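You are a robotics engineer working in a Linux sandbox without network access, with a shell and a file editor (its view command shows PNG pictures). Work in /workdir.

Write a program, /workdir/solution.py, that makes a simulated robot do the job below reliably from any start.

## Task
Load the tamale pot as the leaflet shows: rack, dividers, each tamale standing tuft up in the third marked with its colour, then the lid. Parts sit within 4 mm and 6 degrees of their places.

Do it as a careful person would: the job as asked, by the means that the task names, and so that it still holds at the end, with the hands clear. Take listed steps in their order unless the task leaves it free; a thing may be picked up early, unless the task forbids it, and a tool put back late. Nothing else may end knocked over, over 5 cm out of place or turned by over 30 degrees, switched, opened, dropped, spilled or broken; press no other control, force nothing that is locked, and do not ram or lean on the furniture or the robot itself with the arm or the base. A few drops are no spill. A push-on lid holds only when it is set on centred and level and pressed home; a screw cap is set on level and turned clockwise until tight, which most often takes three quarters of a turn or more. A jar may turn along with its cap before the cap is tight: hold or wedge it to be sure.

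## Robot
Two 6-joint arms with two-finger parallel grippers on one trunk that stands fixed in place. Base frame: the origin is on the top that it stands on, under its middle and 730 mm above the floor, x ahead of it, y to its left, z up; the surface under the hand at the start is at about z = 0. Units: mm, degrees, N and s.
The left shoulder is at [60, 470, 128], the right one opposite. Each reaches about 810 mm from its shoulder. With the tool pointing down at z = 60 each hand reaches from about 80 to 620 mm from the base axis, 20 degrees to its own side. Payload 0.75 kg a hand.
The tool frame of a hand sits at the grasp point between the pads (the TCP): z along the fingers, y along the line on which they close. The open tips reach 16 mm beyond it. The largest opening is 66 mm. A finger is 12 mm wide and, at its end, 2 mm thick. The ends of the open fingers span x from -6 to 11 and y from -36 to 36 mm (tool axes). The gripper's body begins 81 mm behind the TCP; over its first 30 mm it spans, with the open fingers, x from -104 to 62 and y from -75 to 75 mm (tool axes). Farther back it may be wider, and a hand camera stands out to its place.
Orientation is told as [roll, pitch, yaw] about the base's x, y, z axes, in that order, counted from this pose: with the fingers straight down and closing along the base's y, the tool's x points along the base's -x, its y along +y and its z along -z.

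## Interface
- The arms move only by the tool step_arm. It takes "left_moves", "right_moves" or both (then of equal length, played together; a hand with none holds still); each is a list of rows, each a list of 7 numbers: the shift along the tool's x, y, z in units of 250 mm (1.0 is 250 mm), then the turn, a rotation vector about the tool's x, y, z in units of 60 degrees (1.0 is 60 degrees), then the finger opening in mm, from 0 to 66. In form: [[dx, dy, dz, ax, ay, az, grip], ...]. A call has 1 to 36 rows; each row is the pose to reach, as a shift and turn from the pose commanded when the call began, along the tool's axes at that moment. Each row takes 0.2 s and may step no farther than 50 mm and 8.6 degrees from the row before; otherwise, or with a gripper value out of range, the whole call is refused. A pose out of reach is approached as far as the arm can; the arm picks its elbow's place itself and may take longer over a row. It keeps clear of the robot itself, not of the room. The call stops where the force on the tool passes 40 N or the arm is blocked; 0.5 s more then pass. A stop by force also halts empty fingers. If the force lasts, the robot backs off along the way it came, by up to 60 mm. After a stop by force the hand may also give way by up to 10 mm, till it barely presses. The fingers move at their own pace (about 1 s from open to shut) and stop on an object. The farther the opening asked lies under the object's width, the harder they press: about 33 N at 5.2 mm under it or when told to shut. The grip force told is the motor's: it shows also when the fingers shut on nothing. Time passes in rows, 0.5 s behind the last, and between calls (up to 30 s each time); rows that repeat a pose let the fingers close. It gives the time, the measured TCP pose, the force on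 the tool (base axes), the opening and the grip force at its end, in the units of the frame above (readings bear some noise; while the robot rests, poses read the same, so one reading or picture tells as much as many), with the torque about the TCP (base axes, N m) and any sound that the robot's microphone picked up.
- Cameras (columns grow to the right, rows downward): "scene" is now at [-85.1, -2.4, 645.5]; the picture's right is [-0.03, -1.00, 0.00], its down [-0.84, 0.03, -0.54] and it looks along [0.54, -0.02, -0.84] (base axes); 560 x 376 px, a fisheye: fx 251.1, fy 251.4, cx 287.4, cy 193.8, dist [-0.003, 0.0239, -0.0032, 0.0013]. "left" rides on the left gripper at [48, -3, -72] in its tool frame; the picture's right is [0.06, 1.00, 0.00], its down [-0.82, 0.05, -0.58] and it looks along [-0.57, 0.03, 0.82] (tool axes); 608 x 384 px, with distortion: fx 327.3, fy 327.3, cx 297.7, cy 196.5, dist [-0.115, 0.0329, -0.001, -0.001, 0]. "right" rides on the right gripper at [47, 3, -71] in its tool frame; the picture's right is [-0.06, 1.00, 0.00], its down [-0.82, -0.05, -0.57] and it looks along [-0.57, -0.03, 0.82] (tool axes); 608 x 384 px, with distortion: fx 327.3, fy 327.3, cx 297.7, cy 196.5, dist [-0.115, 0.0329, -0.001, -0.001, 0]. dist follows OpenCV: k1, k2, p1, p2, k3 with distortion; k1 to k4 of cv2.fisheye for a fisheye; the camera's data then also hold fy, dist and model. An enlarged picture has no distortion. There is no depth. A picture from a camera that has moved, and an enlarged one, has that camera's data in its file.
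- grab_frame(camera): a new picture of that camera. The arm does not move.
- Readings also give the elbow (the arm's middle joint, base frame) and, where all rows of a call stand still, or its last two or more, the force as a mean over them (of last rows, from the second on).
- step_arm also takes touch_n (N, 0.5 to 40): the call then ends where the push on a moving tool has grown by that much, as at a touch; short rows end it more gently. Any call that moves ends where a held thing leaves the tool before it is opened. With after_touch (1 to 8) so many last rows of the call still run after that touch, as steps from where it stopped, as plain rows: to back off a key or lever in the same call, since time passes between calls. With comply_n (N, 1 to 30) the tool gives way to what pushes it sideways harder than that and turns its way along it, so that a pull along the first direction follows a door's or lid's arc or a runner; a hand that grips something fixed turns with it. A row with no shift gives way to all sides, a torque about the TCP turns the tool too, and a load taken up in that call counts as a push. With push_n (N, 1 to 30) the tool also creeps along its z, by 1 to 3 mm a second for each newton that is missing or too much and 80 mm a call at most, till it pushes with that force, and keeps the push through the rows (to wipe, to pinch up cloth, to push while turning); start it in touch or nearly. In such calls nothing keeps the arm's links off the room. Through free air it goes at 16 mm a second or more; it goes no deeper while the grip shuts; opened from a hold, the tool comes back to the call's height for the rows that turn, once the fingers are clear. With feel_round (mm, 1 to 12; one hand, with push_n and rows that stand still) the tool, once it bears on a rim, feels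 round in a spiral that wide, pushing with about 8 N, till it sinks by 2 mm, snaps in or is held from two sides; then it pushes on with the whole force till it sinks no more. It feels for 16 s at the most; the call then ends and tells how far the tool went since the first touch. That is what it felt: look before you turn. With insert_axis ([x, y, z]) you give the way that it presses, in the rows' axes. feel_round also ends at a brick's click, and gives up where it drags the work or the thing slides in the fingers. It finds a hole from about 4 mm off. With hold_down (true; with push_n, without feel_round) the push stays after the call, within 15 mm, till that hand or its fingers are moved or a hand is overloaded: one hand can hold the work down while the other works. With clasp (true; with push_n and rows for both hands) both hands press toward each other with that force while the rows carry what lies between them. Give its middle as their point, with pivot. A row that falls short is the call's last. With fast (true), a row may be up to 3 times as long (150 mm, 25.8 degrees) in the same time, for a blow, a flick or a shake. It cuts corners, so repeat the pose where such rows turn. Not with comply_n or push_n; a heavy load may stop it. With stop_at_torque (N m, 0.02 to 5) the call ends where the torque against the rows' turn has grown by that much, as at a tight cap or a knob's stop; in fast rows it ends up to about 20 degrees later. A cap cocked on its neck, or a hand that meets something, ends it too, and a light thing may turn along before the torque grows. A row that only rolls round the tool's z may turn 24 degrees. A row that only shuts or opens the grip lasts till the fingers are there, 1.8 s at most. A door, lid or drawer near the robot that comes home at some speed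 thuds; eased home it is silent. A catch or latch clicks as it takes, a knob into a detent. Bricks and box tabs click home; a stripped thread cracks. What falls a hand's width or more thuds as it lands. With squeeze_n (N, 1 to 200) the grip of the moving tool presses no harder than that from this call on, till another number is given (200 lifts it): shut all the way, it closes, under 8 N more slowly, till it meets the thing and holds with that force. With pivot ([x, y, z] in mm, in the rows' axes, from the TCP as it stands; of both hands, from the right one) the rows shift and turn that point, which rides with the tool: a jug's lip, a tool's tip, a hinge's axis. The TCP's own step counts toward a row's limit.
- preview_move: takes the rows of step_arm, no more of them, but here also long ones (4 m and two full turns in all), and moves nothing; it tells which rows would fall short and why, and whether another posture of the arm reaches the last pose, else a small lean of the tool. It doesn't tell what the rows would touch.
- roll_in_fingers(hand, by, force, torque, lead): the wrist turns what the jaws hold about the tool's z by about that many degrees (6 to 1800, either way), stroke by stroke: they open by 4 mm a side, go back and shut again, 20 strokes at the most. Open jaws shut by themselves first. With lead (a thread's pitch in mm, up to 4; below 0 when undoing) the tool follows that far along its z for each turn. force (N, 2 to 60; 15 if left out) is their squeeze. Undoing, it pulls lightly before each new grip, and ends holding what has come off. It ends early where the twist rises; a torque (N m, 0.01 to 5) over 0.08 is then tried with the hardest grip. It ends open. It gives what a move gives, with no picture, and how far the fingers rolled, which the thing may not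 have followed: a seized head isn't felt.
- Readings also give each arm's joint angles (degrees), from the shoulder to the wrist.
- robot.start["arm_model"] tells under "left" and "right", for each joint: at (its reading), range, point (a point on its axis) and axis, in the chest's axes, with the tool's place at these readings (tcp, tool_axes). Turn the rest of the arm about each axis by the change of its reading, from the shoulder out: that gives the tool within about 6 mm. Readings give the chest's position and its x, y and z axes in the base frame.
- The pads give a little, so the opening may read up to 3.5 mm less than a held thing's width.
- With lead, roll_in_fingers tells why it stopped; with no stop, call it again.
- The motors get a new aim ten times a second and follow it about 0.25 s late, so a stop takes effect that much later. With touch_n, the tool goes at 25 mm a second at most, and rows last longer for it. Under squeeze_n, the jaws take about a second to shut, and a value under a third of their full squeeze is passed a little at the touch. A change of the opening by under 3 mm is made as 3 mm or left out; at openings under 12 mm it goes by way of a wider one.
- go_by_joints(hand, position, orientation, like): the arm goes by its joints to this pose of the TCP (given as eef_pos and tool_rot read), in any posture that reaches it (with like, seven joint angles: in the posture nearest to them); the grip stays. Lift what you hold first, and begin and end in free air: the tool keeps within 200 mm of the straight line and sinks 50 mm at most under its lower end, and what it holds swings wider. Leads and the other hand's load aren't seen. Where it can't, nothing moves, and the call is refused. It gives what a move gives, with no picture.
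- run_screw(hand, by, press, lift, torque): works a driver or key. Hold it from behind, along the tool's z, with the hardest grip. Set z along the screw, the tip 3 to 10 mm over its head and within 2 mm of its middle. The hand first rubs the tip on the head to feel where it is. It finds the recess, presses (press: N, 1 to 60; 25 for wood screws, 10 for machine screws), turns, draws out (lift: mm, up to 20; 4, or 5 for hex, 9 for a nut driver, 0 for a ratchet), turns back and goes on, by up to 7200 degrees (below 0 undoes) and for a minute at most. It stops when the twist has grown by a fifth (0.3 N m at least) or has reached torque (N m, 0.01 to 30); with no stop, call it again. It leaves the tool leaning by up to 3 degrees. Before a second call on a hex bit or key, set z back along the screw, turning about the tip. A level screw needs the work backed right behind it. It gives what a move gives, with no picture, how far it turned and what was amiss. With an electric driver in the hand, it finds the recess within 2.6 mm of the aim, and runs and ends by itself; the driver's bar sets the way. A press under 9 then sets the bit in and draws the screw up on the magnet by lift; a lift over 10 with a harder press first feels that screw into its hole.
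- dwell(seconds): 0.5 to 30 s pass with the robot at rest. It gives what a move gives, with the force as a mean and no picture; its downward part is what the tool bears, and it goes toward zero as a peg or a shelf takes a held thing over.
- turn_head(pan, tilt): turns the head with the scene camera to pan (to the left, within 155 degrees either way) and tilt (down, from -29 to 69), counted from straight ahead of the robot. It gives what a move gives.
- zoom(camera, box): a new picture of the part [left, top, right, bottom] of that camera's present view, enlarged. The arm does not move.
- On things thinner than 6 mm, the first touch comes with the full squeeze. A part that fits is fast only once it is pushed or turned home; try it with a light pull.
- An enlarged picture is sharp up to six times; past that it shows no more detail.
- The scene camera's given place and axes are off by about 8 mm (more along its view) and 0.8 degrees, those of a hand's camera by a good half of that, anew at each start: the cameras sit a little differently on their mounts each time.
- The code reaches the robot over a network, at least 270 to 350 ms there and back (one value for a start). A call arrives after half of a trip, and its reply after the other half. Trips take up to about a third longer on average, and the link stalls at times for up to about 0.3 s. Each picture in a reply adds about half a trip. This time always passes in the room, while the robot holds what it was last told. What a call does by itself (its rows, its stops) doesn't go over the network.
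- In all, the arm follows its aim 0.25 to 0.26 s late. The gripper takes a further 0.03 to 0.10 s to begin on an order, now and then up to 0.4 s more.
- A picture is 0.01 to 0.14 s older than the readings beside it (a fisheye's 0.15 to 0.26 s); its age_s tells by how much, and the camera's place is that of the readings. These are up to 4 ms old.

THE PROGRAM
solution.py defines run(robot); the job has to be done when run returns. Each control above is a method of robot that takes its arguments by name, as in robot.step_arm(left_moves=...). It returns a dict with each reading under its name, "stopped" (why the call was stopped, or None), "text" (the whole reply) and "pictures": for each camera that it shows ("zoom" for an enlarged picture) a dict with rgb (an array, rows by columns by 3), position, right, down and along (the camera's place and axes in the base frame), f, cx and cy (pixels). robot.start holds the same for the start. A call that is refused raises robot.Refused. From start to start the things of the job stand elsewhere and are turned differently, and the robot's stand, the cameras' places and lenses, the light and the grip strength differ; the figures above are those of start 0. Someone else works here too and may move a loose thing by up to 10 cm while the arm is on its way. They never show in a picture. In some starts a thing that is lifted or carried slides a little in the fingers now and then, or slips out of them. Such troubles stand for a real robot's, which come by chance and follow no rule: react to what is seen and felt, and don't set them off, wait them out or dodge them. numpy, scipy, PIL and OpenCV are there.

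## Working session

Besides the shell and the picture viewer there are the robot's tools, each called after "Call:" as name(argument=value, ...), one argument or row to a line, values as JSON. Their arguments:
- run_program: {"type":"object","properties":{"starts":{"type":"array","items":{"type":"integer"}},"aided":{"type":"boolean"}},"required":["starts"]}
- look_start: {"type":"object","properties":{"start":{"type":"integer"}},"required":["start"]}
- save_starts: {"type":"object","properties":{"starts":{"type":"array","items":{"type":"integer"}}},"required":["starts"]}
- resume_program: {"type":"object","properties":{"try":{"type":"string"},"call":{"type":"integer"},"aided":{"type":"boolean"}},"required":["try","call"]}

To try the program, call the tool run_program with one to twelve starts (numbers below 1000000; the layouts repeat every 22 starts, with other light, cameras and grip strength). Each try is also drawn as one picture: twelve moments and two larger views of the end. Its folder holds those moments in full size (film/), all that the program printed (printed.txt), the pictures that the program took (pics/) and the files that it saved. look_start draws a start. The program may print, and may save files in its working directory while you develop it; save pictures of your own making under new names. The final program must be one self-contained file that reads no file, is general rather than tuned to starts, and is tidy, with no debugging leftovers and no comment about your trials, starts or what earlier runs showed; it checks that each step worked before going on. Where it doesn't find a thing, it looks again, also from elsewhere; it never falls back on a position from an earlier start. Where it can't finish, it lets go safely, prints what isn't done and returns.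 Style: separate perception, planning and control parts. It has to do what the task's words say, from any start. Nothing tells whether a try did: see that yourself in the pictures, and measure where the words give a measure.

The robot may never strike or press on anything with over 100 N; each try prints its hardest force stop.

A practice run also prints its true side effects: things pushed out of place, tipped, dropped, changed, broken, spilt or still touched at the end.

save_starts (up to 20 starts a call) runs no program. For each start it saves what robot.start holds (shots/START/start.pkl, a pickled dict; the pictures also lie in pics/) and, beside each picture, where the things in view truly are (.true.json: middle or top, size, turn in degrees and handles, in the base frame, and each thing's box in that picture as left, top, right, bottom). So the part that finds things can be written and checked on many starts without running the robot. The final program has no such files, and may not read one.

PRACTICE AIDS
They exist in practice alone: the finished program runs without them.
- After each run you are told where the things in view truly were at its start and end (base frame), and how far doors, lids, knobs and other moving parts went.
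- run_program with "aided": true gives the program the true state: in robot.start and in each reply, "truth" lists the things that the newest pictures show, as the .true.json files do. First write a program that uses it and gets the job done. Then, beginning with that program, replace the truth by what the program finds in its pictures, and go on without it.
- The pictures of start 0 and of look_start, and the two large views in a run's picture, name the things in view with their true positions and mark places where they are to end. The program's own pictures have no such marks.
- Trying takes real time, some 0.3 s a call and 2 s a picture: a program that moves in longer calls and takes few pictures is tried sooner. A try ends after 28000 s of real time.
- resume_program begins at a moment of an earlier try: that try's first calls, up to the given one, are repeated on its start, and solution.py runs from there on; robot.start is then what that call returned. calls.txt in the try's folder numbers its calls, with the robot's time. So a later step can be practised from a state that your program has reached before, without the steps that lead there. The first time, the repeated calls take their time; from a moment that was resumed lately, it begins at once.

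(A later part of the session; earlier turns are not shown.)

```bash
cd /workdir; cat src/00_head.py src/10_geom.py src/20_view.py
```

```text
"""Load the tamale pot: rack, three dividers, nine tamales, lid.

The file has five parts: geometry, perception, planning, control and the job.
Lengths are in mm and angles in degrees; a pose is a 4 x 4 matrix in the base frame.
"""
import contextlib
import copy
import itertools
from dataclasses import dataclass, field, replace
from functools import cached_property, lru_cache, partial

import cv2
import numpy as np
from scipy import ndimage
from scipy.optimize import least_squares
from scipy.spatial.transform import Rotation

# Sizes of the parts. A part's frame stands on its underside, with z up. The x axis of the pot
# points away from the pink mark, at a rail; that of the rack points at a notch.
HANDS = {"left": 1, "right": -1}
COLOURS = ("pink", "red", "green")
THIRDS = (0.0, 120.0, 240.0)
BOARD_SIZE, BOARD_TOP = (360.0, 780.0), 9.0
POT_INNER, POT_OUTER, POT_HEIGHT, POT_FLOOR, RAIL_HEIGHT = 90.0, 94.0, 142.0, 2.5, 110.5
MARK_INSIDE, MARK_OUTSIDE = (89.55, 25.9, 115.2, 138.8), (92.35, 14.0, 104.8, 133.0)    # radius, half angle, from, to
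MARK_LEVEL = 127.0
RACK_RADIUS, RACK_DECK, RACK_HEIGHT, HUB_RADIUS = 88.0, 26.0, 108.0, 16.0
HOLE_RINGS, HOLE_SPAN, HOLE_LEVEL = ((30.0, 2), (46.0, 4), (61.0, 5), (76.0, 6)), 104.0, 24.8
DIVIDER_LENGTH, DIVIDER_HEIGHT, DIVIDER_THICKNESS = 83.0, 98.0, 2.0
TAMALE_PROFILE = np.array([(0, 15.9), (3, 17.8), (8, 19.1), (35, 19.6), (48, 19.4), (58, 17.6), (66, 15.6),
                           (71, 13.2), (76, 9.1), (82, 8.7), (100, 11.7)])    # height, radius
TAMALE_BANDS = ((35.6, 41.1, 20.4), (75.9, 81.9, 8.9))                        # from, to, radius
TAMALE_HEIGHT, TAMALE_RADIUS, TUFT_TOP = 100.0, 19.5, (10.8, 100.3)
LID_RADIUS, LID_HEIGHT, KNOB_RADIUS, KNOB_LOW = 95.0, 43.0, 15.0, 29.0
LID_RIM, KNOB_TOP, KNOB_FOOT = (94.8, 8.0), (13.3, 42.5), (15.0, 29.0)    # radius, height
STAND_HEIGHT, LID_SKIRT = 18.0, 7.0
DIVIDER_SEAT, TAMALE_SEATS = 47.0, ((65.8, -36.4), (65.8, 36.4), (40.4, 0.0))    # radius, angle from the mark
FINGERTIP, PINCH = 17.0, 10.0    # how far beyond the TCP the fingers end, and where they pinch
WIDEST = 66.0                    # the largest opening
TABLE = ((-130.0, 680.0), (-620.0, 620.0))    # the range of x and of y in which parts are sought


class Trouble(Exception):
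    """A step did not work out."""


class Slip(Trouble):
    """A part has left the fingers."""


# ======================================================================================
# Geometry
# ======================================================================================

inv = np.linalg.inv
FINGERS_DOWN = np.diag([-1.0, 1.0, -1.0])
UP = np.array([0.0, 0.0, 1.0])


def norm(v):
    return np.linalg.norm(v, axis=-1)


def unit(v):
    return v / np.maximum(norm(v), 1e-9)[..., None]


def wrap(angle, period=360.0):
    return (angle + period / 2) % period - period / 2


def polar(radius, angle, z=0.0):
    a = np.radians(angle)
    return np.stack(np.broadcast_arrays(radius * np.cos(a), radius * np.sin(a), z), axis=-1)


def bearing(v):
    return np.degrees(np.arctan2(v[..., 1], v[..., 0]))


def grid(*axes):
    """All combinations of the given values, one to a row."""
    return np.stack(np.meshgrid(*axes, indexing="ij"), axis=-1).reshape(-1, len(axes)).astype(float)


def shift(x, y=None, z=None):
    offset = np.asarray(x, float) if y is None else np.stack(np.broadcast_arrays(x, y, z), axis=-1)
    pose = np.tile(np.eye(4), offset.shape[:-1] + (1, 1))
    pose[..., :3, 3] = offset
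    return pose


def turn(axis, angle):
    a = np.radians(np.asarray(angle, float))
    i, j = {"x": (1, 2), "y": (2, 0), "z": (0, 1)}[axis]
    pose = np.tile(np.eye(4), a.shape + (1, 1))
    pose[..., i, i] = pose[..., j, j] = np.cos(a)
    pose[..., j, i] = np.sin(a)
    pose[..., i, j] = -np.sin(a)
    return pose


def make_pose(rotation, position=(0, 0, 0)):
    pose = shift(position)
    pose[..., :3, :3] = rotation
    return pose


def upright(position, yaw=0.0):
    return shift(position) @ turn("z", yaw)


def pointing(heading, lean, spin=0.0):
    """Tool orientation: fingers down, their tips swung by `lean` towards `heading`."""
    return turn("z", heading) @ turn("y", -np.asarray(lean)) @ turn("z", spin) @ make_pose(FINGERS_DOWN)


def from_step(step):
    """The pose of a shift and a rotation vector."""
    return make_pose(Rotation.from_rotvec(step[..., 3:], degrees=True).as_matrix(), step[..., :3])


def to_step(pose):
    return np.concatenate([pose[..., :3, 3], Rotation.from_matrix(pose[..., :3, :3]).as_rotvec(degrees=True)], -1)


def apply(pose, points):
    return np.asarray(points, float) @ np.swapaxes(pose[..., :3, :3], -1, -2) + (
        pose[..., None, :3, 3] if pose.ndim > 2 else pose[:3, 3])


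def place_of(pose):
    return pose[..., :3, 3]


def yaw_of(pose):
    return bearing(pose[..., :3, 0])


def tilt_of(pose):
    return np.degrees(np.arccos(np.clip(pose[..., 2, 2], -1, 1)))


def blend(first, last, shares):
    """Poses on the straight way from one pose to another."""
    return first @ from_step(np.outer(shares, to_step(inv(first) @ last)))


@dataclass
class Solid:
    """A box with two half widths, or a tube with an outer and an inner radius, between two heights."""
    pose: np.ndarray
    low: float
    high: float
    halves: tuple = None
    outer: float = None
    inner: float = -np.inf

    @property
    def corners(self):
        x, y = self.halves or (self.outer, self.outer)
        box = grid([-x, x], [-y, y], [self.low, self.high])
        return apply(self.pose, box if self.halves else np.concatenate([box * [0.42, 1, 1], box * [1, 0.42, 1]]))

    @cached_property
    def bounds(self):
        return self.corners.min(0), self.corners.max(0)

    def distance(self, points):
        x, y, z = apply(inv(self.pose), points).T
        sides = np.abs([x, y]).T - self.halves if self.halves else \
            np.maximum(np.hypot(x, y) - self.outer, self.inner - np.hypot(x, y))
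        excess = np.column_stack([sides, np.maximum(z - self.high, self.low - z)])
        return norm(np.maximum(excess, 0)) + np.minimum(excess.max(-1), 0)


def clearance(solids, middles, radii, far=30.0):
    """For each row of spheres, its distance from the nearest solid, told up to `far`."""
    low, high = (middles - radii[:, None]).min(1) - far, (middles + radii[:, None]).max(1) + far
    gaps = np.full(len(middles), far)
    for solid in solids:
        near = (low < solid.bounds[1]).all(-1) & (high > solid.bounds[0]).all(-1)
        if near.any():
            distances = solid.distance(middles[near].reshape(-1, 3)).reshape(-1, len(radii)) - radii
            gaps[near] = np.minimum(gaps[near], distances.min(-1))
    return gaps


class Chain:
    """Kinematics of one arm. Joints: waist, shoulder, elbow, forearm roll, wrist, tool roll."""

    USED = [0, 1, 3, 4, 5, 6]

    def __init__(self, model, chest):
        at, points, axes, self.limits = (np.array(model[key], float)[self.USED]
                                         for key in ("at", "point", "axis", "range"))
        shoulder, elbow, wrist, tcp = points[1], points[2], points[4], np.array(model["tcp"])
        self.shoulder = self.read_shoulder = shoulder + chest
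        self.offsets = np.zeros(6)
        self.upper, self.fore, self.tool = norm(elbow - shoulder), norm(wrist - elbow), norm(tcp - wrist)
        self.signs = np.sign([axes[0][2], 1, 1, axes[3] @ (wrist - elbow), 1, axes[5] @ (tcp - wrist)])
        ahead = polar(1.0, self.signs[0] * at[0])
        self.crook = np.degrees(np.arctan2((elbow - shoulder) @ ahead, (elbow - shoulder)[2])) - at[1]
        self.flange = np.eye(4)
        roll = bearing(self.pose(at)[:3, :3].T @ model["tool_axes"][0])
        self.flange = turn("z", 90 * round(roll / 90))

    def corrected(self, offsets, displacement):
        """The true arm, whose joints and shoulder differ from their readings by so much."""
        chain = copy.copy(self)
        chain.offsets, chain.shoulder = offsets, self.shoulder + displacement
        chain.limits = self.limits + offsets[:, None]
        return chain

    def as_read(self, joints):
        """The tool pose that the robot tells at these true joint angles."""
        return shift(self.read_shoulder - self.shoulder) @ self.pose(joints - self.offsets)

    def links(self, joints):
        """The elbow's place, the wrist's place and the tool's pose."""
        q = np.moveaxis(joints * self.signs, -1, 0)
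        waist = turn("z", q[0])
        forearm = waist @ turn("y", q[1] + q[2])
        elbow = self.shoulder + self.upper * (waist @ turn("y", q[1] + self.crook))[..., :3, 2]
        wrist = elbow + self.fore * forearm[..., :3, 2]
        tool = forearm @ turn("z", q[3]) @ turn("y", q[4]) @ turn("z", q[5]) @ self.flange
        tool[..., :3, 3] = wrist + self.tool * tool[..., :3, 2]
        return elbow, wrist, tool

    def pose(self, joints):
        return self.links(joints)[2]

    def joints(self, pose):
        """The elbow-up joint angles for a tool pose; out of reach, the arm is stretched."""
        span = place_of(pose) - self.tool * pose[..., :3, 2] - self.shoulder
        length, waist = norm(span), bearing(span)

        def corner(a, b, opposite):
            return np.degrees(np.arccos(np.clip((a * a + b * b - opposite ** 2) / (2 * a * b), -1, 1)))

        upper = np.degrees(np.arccos(span[..., 2] / length)) - corner(self.upper, length, self.fore)
        fore = upper + 180 - corner(self.upper, self.fore, length)
        rest = turn("y", -fore) @ turn("z", -waist) @ pose @ self.flange.T
        roll, spin = bearing(rest[..., :3, 2]), bearing(rest[..., 2, :3] * [-1, 1, 1])
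        shoulder = upper - self.crook
        return np.stack([waist, shoulder, fore - shoulder, roll, tilt_of(rest), spin], -1) * self.signs

    def slack(self, joints):
        """Degrees left to the nearest joint limit, to a stretched elbow or to a straight wrist."""
        to_limit = np.minimum(joints - self.limits[:, 0], self.limits[:, 1] - joints).min(-1) - 5
        return np.minimum(to_limit, np.minimum(joints[..., 2] - self.crook - 22, joints[..., 4] - 15))


# ======================================================================================
# Perception: pictures, and fitting a model to them
# ======================================================================================

# Ranges of hue and of saturation, each as: begins, is full from, is full to, ends.
DYES = {"pink": ((-40, -30, -4, 3), (0.3, 0.45, 0.85, 1.1)),
        "red": ((-4, 2, 14, 20), (0.5, 0.68, 1.0, 1.1)),
        "green": ((70, 82, 135, 150), (0.25, 0.45, 1.0, 1.1))}
HUSKS = {"pink": ((2, 10, 25, 31), (0.12, 0.25, 0.6, 0.72)),
         "red": ((16, 21, 30, 35), (0.5, 0.62, 0.9, 1.1)),
         "green": ((42, 49, 75, 90), (0.25, 0.42, 0.85, 1.1))}
STRAW = ((26, 33, 56, 66), (0.15, 0.25, 0.65, 0.8))
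WOOD = ((20, 27, 46, 54), (0.2, 0.32, 0.75, 0.9))


def told_pose(picture):
    axes = np.column_stack([picture["right"], picture["down"], picture["along"]])
    return make_pose(Rotation.from_matrix(axes).as_matrix(), picture["position"])


recent = lru_cache(maxsize=4)    # images derived from a picture are large, so only the latest are kept


class View:
    """A picture with its lens and the pose of its camera (x right, y down, z ahead)."""

    def __init__(self, camera, picture):
        self.camera, self.pose, self.told = camera, told_pose(picture), told_pose(picture)
        self.rgb = picture["rgb"]
        self.size = np.array(self.rgb.shape[1::-1])
        self.focal = np.array([picture["f"], picture.get("fy", picture["f"])])
        self.centre = np.array([picture["cx"], picture["cy"]])
        self.lens, self.dist = picture.get("model"), picture.get("dist")
        self.hidden, self.screens = np.zeros(self.rgb.shape[:2], np.uint8), []

    def hide(self, points):
        """Leave out what lies behind the outline of some points."""
        self.cover(self.hidden, points, 1)

    def cover(self, image, points, value):
        """Fill the outline of some points in an image of this picture's size."""
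        outline = cv2.convexHull(self.project(points).round().astype(np.int32))
        cv2.fillConvexPoly(image, outline, value)
        cv2.polylines(image, [outline], True, value, 9)

    def paint(self, image, middles, radii, value):
        """Fill the outlines of spheres in an image of this picture's size."""
        for middle, radius in zip(middles, radii):
            size = int(min(radius * self.scale(middle), 1e3))
            cv2.circle(image, self.project(middle).round().astype(int), size, value, -1)

    @property
    @recent
    def hsv(self):
        return cv2.split(cv2.cvtColor(smooth(np.float32(self.rgb), 0.7) + 1, cv2.COLOR_RGB2HSV))

    @property
    @recent
    def log(self):
        return np.log(smooth(np.float32(self.rgb), 0.6) + 12)

    @lru_cache(maxsize=8)
    def tinted(self, hues, saturations):
        """How well every pixel fits a range of hues and one of saturations, both with soft ends."""
        hue, saturation, value = self.hsv
        hue = hue - np.float32(360) * (hue > hues[0] + 360)
        return within(hue, *hues) * within(saturation, *saturations) * ramp(value, 10, 22)

    def dye(self, colour):
        """How well every pixel fits a pot mark or a tamale's band."""
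        return self.tinted(*DYES[colour])

    def project(self, points):
        """Pixels of points in the base frame; far off the picture for what lies behind the camera."""
        x, y, z = np.moveaxis((points - place_of(self.pose)) @ self.pose[:3, :3], -1, 0)
        if self.lens == "fisheye":
            r = np.hypot(x, y) + 1e-9
            angle = np.arctan2(r, z)
            scale = angle * np.polyval([*self.dist[::-1], 1], angle ** 2) / r
            x, y = x * scale, y * scale
        else:
            x, y = x / np.maximum(z, 1e-3), y / np.maximum(z, 1e-3)
            if self.lens is not None:
                k1, k2, p1, p2, k3 = self.dist
                r2 = np.minimum(x * x + y * y, 4.0)
                scale = np.polyval([k3, k2, k1, 1], r2)
                x, y = (x * scale + 2 * p1 * x * y + p2 * (r2 + 2 * x * x),
                        y * scale + 2 * p2 * x * y + p1 * (r2 + 2 * y * y))
        return np.clip(np.stack([x, y], -1) * self.focal + self.centre, -1e4, 1e4)

    def shows(self, pixels, border=1):
        return ((pixels >= border) & (pixels <= self.size - 1 - border)).all(-1) & (sample(self.hidden, pixels) == 0)

    def sees(self, points):
        """Whether points lie in the picture and none of the screening solids stands before them."""
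        seen = self.shows(self.project(points), 3)
        if self.screens and seen.any():
            steps = np.arange(2.0, min(norm(points - place_of(self.pose)).min(), 130.0), 3.0)
            rays = points[seen, None] + steps[:, None] * self.towards(points[seen])[:, None]
            seen[seen] = clearance(self.screens, rays, np.zeros(len(steps)), 1.0) >= 1.0
        return seen

    def towards(self, points):
        return unit(place_of(self.pose) - points)

    def scale(self, point):
        """Pixels to the millimetre at a point."""
        across = unit(np.cross(self.towards(point), self.pose[:3, 1]))
        return norm(self.project(point + across) - self.project(point))


def sample(image, pixels, outside=0.0):
    """Interpolated values of an image at an array of pixel positions."""
    flat = pixels.reshape(-1, 2).astype(np.float32)
    padded = np.resize(flat, (-(-max(len(flat), 1) // 1024), 1024, 2))
    values = cv2.remap(image, padded, None, cv2.INTER_LINEAR, borderValue=(outside,) * 4)
    return values.reshape(-1, *image.shape[2:])[:len(flat)].reshape(pixels.shape[:-1] + image.shape[2:])


def smooth(image, sigma):
    return cv2.GaussianBlur(image, (0, 0), sigma)


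def ramp(value, low, high):
    return np.clip((value - low) / (high - low), 0, 1)


def within(value, begins, full_from, full_to, ends):
    return ramp(value, begins, full_from) * ramp(value, ends, full_to)


def evidence(view, image, poses, points):
    """For each pose, the mean of an image at the model's points."""
    return sample(image, view.project(apply(poses, points))).mean(-1)


def ranked(found, least):
    """Of pairs of a score and a find, the finds that pass a least score, the best first."""
    return [find for score, find in sorted(found, key=lambda entry: -entry[0]) if score > least]


class Plan:
    """A square in the xy plane of a frame, cut into cells, onto which pictures are laid for searching."""

    def __init__(self, frame, half, cell):
        self.frame, self.cell = frame, cell
        self.axis = cell * np.arange(-int(half / cell), int(half / cell) + 1)
        self.points = apply(frame, grid(self.axis, self.axis, [0])).reshape(len(self.axis), -1, 3)

    def lay(self, view, image, height=0.0):
        return sample(image, view.project(self.points + height * self.frame[:3, 2]))

    def gather(self, layer, offsets):
        """For each cell, the mean of a layer at the given offsets from it."""
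        steps = np.round(offsets[:, :2] / self.cell).astype(int)
        half = np.abs(steps).max()
        kernel = np.zeros((2 * half + 1,) * 2, np.float32)
        np.add.at(kernel, tuple((steps + half).T), 1 / len(steps))
        return cv2.filter2D(layer.astype(np.float32), -1, kernel, borderType=cv2.BORDER_CONSTANT)

    def best(self, score, radius):
        """The highest score within a radius of the middle, and the frame shifted to that cell."""
        score = np.where(np.hypot(self.axis[:, None], self.axis) <= radius, score, -np.inf)
        i, j = np.unravel_index(score.argmax(), score.shape)
        return score[i, j], self.frame @ shift(self.axis[i], self.axis[j], 0)


@dataclass
class Matches:
    """Model points, the pixels where they were seen, and the directions in which that was measured."""
    view: View
    points: np.ndarray
    pixels: np.ndarray
    normals: np.ndarray
    sought: int

    def only(self, keep):
        return Matches(self.view, self.points[keep], self.pixels[keep], self.normals[keep], self.sought)

    def misses(self, pose):
        return ((self.view.project(apply(pose, self.points)) - self.pixels) * self.normals).sum(-1)


def match_edges(view, pose, image, points, along, outward, reach, least, signed=True, twin=None):
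    """Look across a model's edges for the place where the image falls off outwards.

    `along` and `outward` are directions at the points, `reach` is in pixels and `least` is the
    smallest slope that counts. Unless `signed`, a rise counts like a fall. `twin` is the way to a
    second edge that runs close beside a straight one.
    """
    pixels, ahead, beyond = (view.project(apply(pose, points + d)) for d in (0, 0.3 * along, 0.3 * outward))
    normals = unit(ahead - pixels)[:, ::-1] * [1, -1]
    normals *= np.sign(((beyond - pixels) * normals).sum(-1))[:, None]
    steps = np.arange(-reach - 1, reach + 1.1, 0.5)
    profile = sample(image, pixels[:, None] + steps[:, None] * normals[:, None])
    slope = -ndimage.gaussian_filter1d(profile, 2.0, axis=1, order=1, mode="nearest") * 2
    if not signed:
        slope = norm(slope) if slope.ndim == 3 else np.abs(slope)
    if twin is not None:
        apart = ((view.project(apply(pose, points + twin)) - pixels) * normals).sum(-1).mean()
        slope = slope + 0.8 * ndimage.shift(slope, (0, -2 * apart), order=1, mode="nearest")
    at = (slope * (1 - 0.4 * (steps / steps[-1]) ** 2))[:, 1:-1].argmax(1) + 1
    before, top, after = (slope[np.arange(len(at)), at + k] for k in (-1, 0, 1))
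    bend = np.minimum(before - 2 * top + after, -1e-6)
    offset = steps[at] + 0.25 * (before - after) / bend
    found = pixels + offset[:, None] * normals
    seen = view.sees(apply(pose, points))
    keep = (top > least) & (np.abs(offset - steps[at]) < 1) & view.shows(found, 3) & seen
    return Matches(view, points, found, normals, seen.sum()).only(keep)


@dataclass
class Fit:
    """A fitted pose, how many matches support it, and their share of all that were sought."""
    pose: np.ndarray
    information: np.ndarray
    support: int = 0
    share: float = 0.0


def fit_pose(views, match, guess, spread, about, rough):
    """Fit a pose to pictures; `match(view, pose, reach)` gives a list of Matches.

    `spread` tells how far the guess may be off along its own axes and in turns about the model's
    point `about`. The search for matches begins `rough` mm wide and narrows down.
    """
    prior = np.diag(1 / np.array(spread, float) ** 2)
    before, after = guess @ shift(about), shift(-np.array(about))
    scales = [view.scale(place_of(before)) for view in views]
    step = np.zeros(6)
    for width in rough * np.array([1.0, 0.8, 0.55, 0.35, 0.2, 0.1]):
        pose, reaches = before @ from_step(step) @ after, [max(width * scale, 3.0) for scale in scales]
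        found = [(m, reach) for view, reach in zip(views, reaches) for m in match(view, pose, reach)]
        sought, found = sum(m.sought for m, _ in found), [(m, reach) for m, reach in found if len(m.points)]
        if not found:
            return Fit(guess, prior)
        widths = np.concatenate([np.full(len(m.points), reach) for m, reach in found])
        for narrowing in (1.0, 0.5, 0.3, 0.2):
            poses = before @ from_step(step + 0.01 * np.eye(7, 6, -1)) @ after
            misses = np.concatenate([m.misses(poses) for m, _ in found], axis=1)
            misses, slopes, tolerance = misses[0], (misses[1:] - misses[0]) / 0.01, narrowing * widths
            weighted = slopes / (1 + (misses / tolerance) ** 2) ** 1.5 / tolerance ** 2
            information = weighted @ slopes.T + prior
            step = step - np.linalg.solve(information, weighted @ misses + prior @ step)
    support = int((np.abs(misses) < 0.5 * widths).sum())
    return Fit(before @ from_step(step) @ after, information, support, support / sought)
```

```bash
cd /workdir; cat src/22_pot.py src/26_parts.py
```

```text
# ======================================================================================
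# Perception: the pot, and the calibration of cameras and arms on it
# ======================================================================================

def dye_signal(view, colour):
    """An image that falls off at the edges of a mark or a band."""
    weights = {"pink": (0.5, -1.0, 0.5), "red": (0.7, -1.2, 0.3), "green": (-0.9, 1.0, -0.1)}[colour]
    return view.rgb @ np.float32(weights)


def find_pot(view, near, radius, yaws, orders):
    """Search for the three marks. Gives the pot's rough pose and the angle of each colour's third."""
    plan = Plan(shift(near[0], near[1], BOARD_TOP), radius + POT_OUTER, 3.0)
    layers = {colour: smooth(plan.lay(view, view.dye(colour), MARK_LEVEL), 1.0) for colour in COLOURS}
    best = (1.3, None, None)
    for yaw, thirds in itertools.product(yaws, orders):
        arcs = [plan.gather(layers[colour], polar(POT_INNER, yaw + angle + np.linspace(-22, 22, 23)))
                for colour, angle in thirds.items()]
        score, pose = plan.best(np.sqrt(np.maximum(arcs, 0)).sum(0), radius)
        if score > best[0]:
            best = (score, pose @ turn("z", yaw), thirds)
    return best[1:]


def mark_outline(middle, radius, half, low, high):
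    """Points round a mark, with the directions along its edge and out of it."""
    across, heights = middle + np.linspace(-half + 1.5, half - 1.5, int(half)), np.linspace(low + 2, high - 2, 11)
    parts = []
    for height, sign in ((low, -1), (high, 1)):
        parts.append((polar(radius, across, height), polar(1.0, across + 90), np.tile(sign * UP, (len(across), 1))))
    for sign in (-1, 1):
        angles = np.full(len(heights), middle + sign * half)
        parts.append((polar(radius, angles, heights), np.tile(UP, (len(heights), 1)), polar(sign, angles + 90)))
    return [np.concatenate(part) for part in zip(*parts)]


def past_pot(points, eye):
    """Whether the pot's wall leaves points in view of an eye above its rim; all in the pot's frame."""
    share = np.clip((POT_HEIGHT - points[..., 2:]) / np.maximum(eye[2] - points[..., 2:], 1.0), 0, 1)
    start, way = points[..., :2], (share * (eye - points))[..., :2]
    nearest = start + way * np.clip(-(start * way).sum(-1) / (norm(way) ** 2 + 1e-6), 0, 1)[..., None]
    through_mouth = (norm(start) < POT_OUTER) & (norm(start + way) < POT_INNER - 1)
    return (norm(nearest) > POT_OUTER) | through_mouth | (share[..., 0] == 0)


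def fit_pot(views, guess, thirds, spread, rough):
    """The pot's pose from the edges of its marks."""

    def match(view, pose, reach):
        eye = place_of(inv(pose) @ view.pose)
        for (colour, middle), size in itertools.product(thirds.items(), (MARK_INSIDE, MARK_OUTSIDE)):
            points, along, outward = mark_outline(middle, *size)
            facing = (unit(points * [1, 1, 0]) * unit(eye - points)).sum(-1)
            seen = (facing < -0.25) & past_pot(points, eye) if size is MARK_INSIDE else facing > 0.25
            m = match_edges(view, pose, dye_signal(view, colour), points[seen], along[seen], outward[seen], reach, 1.5)
            yield m.only(sample(view.dye(colour), m.pixels - 3 * m.normals) > 0.4)

    return fit_pose(views, match, guess, spread, (0, 0, MARK_LEVEL), rough)


class Calibration:
    """Errors of the arms' readings and of the cameras' mounts, solved from sightings of the pot."""

    # How large the errors usually are. For an arm: its camera's mount, its joints, its shoulder's place.
    ARM_SPREAD = [3.5, 3.5, 6.5, 0.3, 0.3, 0.3, 1.0, 0.6, 0.6, 3, 2, 3, 3.5, 3.5, 1.5]
    SPREADS = {"scene": [5, 5, 9, 0.5, 0.5, 0.5], "left": ARM_SPREAD, "right": ARM_SPREAD,
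               "pot": [30, 30, 0.3, 0.01, 0.01, 10]}
    NOISE = np.diag([0.2, 0.2, 0.2, 0.06, 0.06, 0.06]) ** 2

    def __init__(self, chains, mounts):
        self.chains, self.mounts = chains, mounts
        self.errors = {name: np.zeros(len(spread)) for name, spread in self.SPREADS.items()}
        self.first_pot, self.sightings = np.eye(4), []

    @property
    def pot(self):
        return self.first_pot @ from_step(self.errors["pot"])

    def mount(self, hand):
        return self.mounts[hand] @ from_step(self.errors[hand][:6])

    def true_chain(self, hand):
        return self.chains[hand].corrected(self.errors[hand][6:12], self.errors[hand][12:])

    def camera_pose(self, camera, told):
        if camera == "scene":
            return told @ from_step(self.errors[camera])
        read, chain = self.chains[camera].joints(told @ inv(self.mounts[camera])), self.true_chain(camera)
        return chain.pose(read + chain.offsets) @ self.mount(camera)

    def add(self, view, fit):
        weight = np.linalg.cholesky(inv(2 * inv(fit.information) + self.NOISE)).T
        self.sightings.append((view.camera, view.told, shift(0, 0, -MARK_LEVEL) @ inv(fit.pose) @ view.pose, weight))
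        self.solve()

    def misfits(self):
        marks, misfits = self.pot @ shift(0, 0, MARK_LEVEL), []
        for camera, group in itertools.groupby(self.sightings, key=lambda sighting: sighting[0]):
            _, told, seen, weight = map(np.array, zip(*group))
            misfits.append((weight @ to_step(seen @ inv(self.camera_pose(camera, told)) @ marks)[..., None])[..., 0])
        return np.concatenate(misfits)

    def solve(self):
        spreads = np.concatenate(list(self.SPREADS.values()))
        cuts = np.cumsum([len(spread) for spread in self.SPREADS.values()])[:-1]

        def residuals(scaled):
            self.errors = dict(zip(self.SPREADS, np.split(scaled * spreads, cuts)))
            misfits = self.misfits()
            return np.concatenate([(misfits / (1 + (norm(misfits)[:, None] / 5) ** 2) ** 0.25).ravel(), scaled])

        start = np.concatenate(list(self.errors.values())) / spreads
        residuals(least_squares(residuals, start, method="lm", ftol=1e-4).x)


# ======================================================================================
# Perception: the rack, the dividers and the lid
# ======================================================================================

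HOLES = np.concatenate([polar(radius, third + 60 + HOLE_SPAN / count * (np.arange(count) - (count - 1) / 2), HOLE_LEVEL)
                        for third in THIRDS for radius, count in HOLE_RINGS])


def greyness(view):
    red, _, blue = np.moveaxis(view.log, -1, 0)
    return ramp(view.hsv[1], 0.42, 0.3) * ramp(red - blue, -0.14, -0.06) * ramp(view.hsv[2], 35, 60)


def hole_layer(view, plan):
    """How much darker than its surroundings each cell of the rack's deck is."""
    bright = plan.lay(view, view.log[..., 1].copy(), HOLE_LEVEL)
    disc = cv2.getStructuringElement(cv2.MORPH_ELLIPSE, (2 * int(4.5 / plan.cell) + 1,) * 2)
    dark = np.minimum(cv2.morphologyEx(bright, cv2.MORPH_BLACKHAT, disc), 0.5)
    return smooth(dark, 1.4 / plan.cell) - smooth(dark, 3.5 / plan.cell)


def find_rack(view, guess, radius, yaws):
    """Search for the rack's pattern of holes, in the plane of its deck. Gives a score and a rough pose."""
    plan = Plan(guess, radius + RACK_RADIUS, 1.0)
    layer = smooth(hole_layer(view, plan), 1.0)
    found = [(*plan.best(plan.gather(layer, apply(turn("z", yaw), HOLES)), radius), yaw) for yaw in yaws]
    score, pose, yaw = max(found, key=lambda entry: entry[0])
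    return score, pose @ turn("z", yaw)


def fit_rack(views, guess, spread, rough):
    """The rack's pose from the middles of its holes."""

    def match(view, pose, reach):
        plan = Plan(pose, RACK_RADIUS, 0.5)
        layer, radius = hole_layer(view, plan), min(reach / view.scale(place_of(pose)) + 0.5, 6.0)
        offsets = grid(*[np.arange(-6, 6.1, 0.25)] * 2, [0])
        near = HOLES[:, None] + offsets[norm(offsets) <= radius]
        values = sample(layer, (near[..., 1::-1] - plan.axis[0]) / plan.cell)
        found = near[np.arange(len(HOLES)), values.argmax(1)]
        keep = (values.max(1) > 0.05) & (norm(found - HOLES) < radius - 0.3)
        pixels = view.project(apply(pose, found))
        seen = view.shows(pixels, 6) & view.sees(apply(pose, HOLES + 4 * UP))
        for way in np.eye(2):
            yield Matches(view, HOLES, pixels, np.tile(way, (len(HOLES), 1)), seen.sum()).only(keep & seen)

    return fit_pose(views, match, guess, spread, (0, 0, RACK_DECK), rough)


def find_lid(view, guess, radius):
    """Search for a grey disc with a dark knob. Gives a score and a rough pose."""
    plan, angles = Plan(guess, radius + LID_RADIUS, 2.0), np.arange(0, 360, 6)
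    grey, bright = greyness(view), view.log[..., 1].copy()
    disc = np.mean([plan.gather(plan.lay(view, grey, height), polar(ring, angles))
                    for ring, height in ((45, 17), (65, 13), (85, 10))], 0)
    knob = plan.lay(view, bright, (KNOB_LOW + LID_HEIGHT) / 2)
    around = plan.gather(knob, polar(34.0, angles)) - plan.gather(knob, polar(*grid([4, 8, 12], angles).T))
    return plan.best(disc * ramp(around, 0.2, 1.2), radius)


def fit_lid(views, guess, spread, rough):
    """The lid's pose from its rim and the outline of its knob."""

    def match(view, pose, reach):
        near = bearing(place_of(inv(pose) @ view.pose))
        for (radius, height), angles, image in (
                (LID_RIM, np.arange(0, 360, 5.0), view.log),
                (KNOB_TOP, near + np.arange(110, 251, 10.0), -view.log[..., 1]),
                (KNOB_FOOT, near + np.r_[-90:-39:10.0, 40:91:10.0], -view.log[..., 1])):
            yield match_edges(view, pose, image, polar(radius, angles, height), polar(1.0, angles + 90),
                              polar(1.0, angles), reach, 0.04, image.ndim == 2)

    return fit_pose(views, match, guess, spread, (0, 0, KNOB_LOW), rough)


def divider_edges(lowest):
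    """The top, the two ends and the foot of a divider: points, the direction along, the direction out."""
    half, ahead = DIVIDER_LENGTH / 2, np.array([1.0, 0, 0])
    across, heights = np.linspace(-half + 5, half - 5, 18), np.linspace(lowest + 6, DIVIDER_HEIGHT - 5, 18)
    return [(grid(across, [0], [DIVIDER_HEIGHT]), ahead, UP), (grid([-half], [0], heights), UP, -ahead),
            (grid([half], [0], heights), UP, ahead), (grid(across, [0], [0]), ahead, -UP)]


def find_dividers(view, board, near, radius):
    """Dividers that stand upright along the board's short side, each as (score, rough pose)."""
    plan = Plan(upright(place_of(near), yaw_of(board)), radius, 2.0)
    places = plan.points[beyond_board(board, plan.points) < -20]
    poses = upright(places[view.shows(view.project(places + DIVIDER_HEIGHT * UP))], yaw_of(board))
    slopes = np.concatenate([cv2.Sobel(smooth(view.log, 1.0), -1, *way, scale=1 / 8) for way in ((1, 0), (0, 1))], -1)
    scores = np.ones(len(poses))
    for points, _, _ in divider_edges(STAND_HEIGHT)[:3]:
        pixels = view.project(apply(poses, points))
        way = unit(pixels[:, -1] - pixels[:, 0])[:, None, None]
        down, right = sample(slopes[..., 3:].copy(), pixels), sample(slopes[..., :3].copy(), pixels)
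        across = norm(down * way[..., 0] - right * way[..., 1])
        lengthwise = norm(right * way[..., 0] + down * way[..., 1])
        scores = scores * ramp(across - 1.5 * lengthwise, 0.005, 0.05).mean(-1)
        poses, scores = poses[scores > 0.1], scores[scores > 0.1]
    face = grid(np.linspace(-34, 34, 8), [0], np.linspace(30, 90, 7))
    scores, found = np.cbrt(scores) * (0.6 + 0.4 * ramp(evidence(view, greyness(view), poses, face), 0.03, 0.2)), []
    while len(poses):
        found.append((scores.max(), poses[scores.argmax()]))
        apart = (np.abs(apply(inv(found[-1][1]), place_of(poses))[:, :2]) > (DIVIDER_LENGTH, 30)).any(-1)
        poses, scores = poses[apart], scores[apart]
    return found


def find_fallen_divider(views, near, others):
    """Search round a place for the pose in which a divider covers the most grey and the least of other colours.

    What lies in line with the `others`, which are solids, counts neither way. Gives a score and a rough pose.
    """
    layers = [np.float32(2 * greyness(view) - 1) * (view.hidden == 0) for view in views]
    for (view, layer), solid in itertools.product(zip(views, layers), others):
        view.cover(layer, solid.corners, 0)
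    face, steps = grid(np.linspace(-35, 35, 6), [0], np.linspace(-42, 42, 7)), np.arange(-120, 121, 15)
    slants = turn("z", np.arange(0, 360, 30))[:, None] @ turn("x", [40, 75])
    poses = shift(near * [1, 1, 0] + grid(steps, steps, [20, 45]))[:, None] @ slants.reshape(-1, 4, 4)
    jitters = np.random.default_rng(0).normal(size=(6, 40, 6)) * np.geomspace(12, 1.5, 6)[:, None, None]
    for jitter in jitters:
        poses = poses.reshape(-1, 4, 4)
        scores = sum(evidence(view, layer, poses, face) * np.abs((view.towards(place_of(poses)) * poses[:, :3, 1]).sum(-1))
                     for view, layer in zip(views, layers))
        best = poses[np.argsort(-scores)[:150]]
        poses = best[:, None] @ from_step(jitter * (np.arange(len(jitter)) > 0)[:, None])
    return scores.max(), best[0] @ shift(0, 0, -DIVIDER_HEIGHT / 2)


def fit_divider(views, guess, spread, rough):
    """A divider's pose from its edges."""

    def match(view, pose, reach):
        eye = place_of(inv(pose) @ view.pose)
        face = np.array([0, DIVIDER_THICKNESS / 2 * np.sign(eye[1]), 0])
        for points, along, outward in divider_edges(0):
            if (eye - points[0]) @ outward > 0:
                yield match_edges(view, pose, view.log, points - face, along, outward, reach, 0.03, False, 2 * face)
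            elif abs(eye[1]) > 25:
                yield match_edges(view, pose, view.log, points + face, along, outward, reach, 0.02, False)

    return fit_pose(views, match, guess, spread, (0, 0, DIVIDER_HEIGHT - 15), rough)


def near_seat(view, kind, place):
    """Poses from which to seek a part that should be at a place in the pot but may sit askew."""
    if kind == "lid":
        score, pose = find_lid(view, shift(0, 0, LID_SKIRT / 2) @ place, 90)
        return [place, pose] if score > 0.6 else []
    if kind == "rack":
        return [place, *ranked([find_rack(view, shift(0, 0, height) @ place, 20, np.arange(0, 120, 3))
                                for height in (0, RAIL_HEIGHT - RACK_DECK, POT_HEIGHT - RACK_DECK)], 0.03)]
    if kind == "divider":
        return shift(0, 0, np.arange(0, 91, 10)) @ place
    return [place, *(place @ turn("z", angle) @ shift(radius, 0, 0) @ turn("y", tilt)
                     for radius, tilt in ((8, 0), (0, 10), (0, 20)) for angle in range(0, 360, 60))]


# The least number and share of matches with which a part counts as seen, and the share that leaves no doubt.
SEEN = {"rack": (20, 0.5, 0.62), "divider": (8, 0.5, 0.7), "tamale": (15, 0.38, 0.5), "lid": (20, 0.5, 0.7)}


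def fitter(part):
    return {"rack": fit_rack, "divider": fit_divider, "lid": fit_lid,
            "tamale": partial(fit_tamale, colour=part.colour)}[part.kind]


def fit_part(views, part, guesses, spread, rough, screens):
    """The pose near one of the guesses that the pictures bear out best, or None.

    `screens` are solids that may hide the part. The first guess is the likeliest.
    """
    (support, share, certain), found = SEEN[part.kind], []
    for view in views:
        view.screens = screens
    for index, guess in enumerate(guesses):
        fit = fitter(part)(views, guess, spread, rough)
        if fit.share >= share and fit.support >= support:
            if index == 0 and fit.share > certain:
                return fit.pose
            found.append((fit.support * fit.share * (1 if index else 1.5), fit.pose))
    return next(iter(ranked(found, 0)), None)
```

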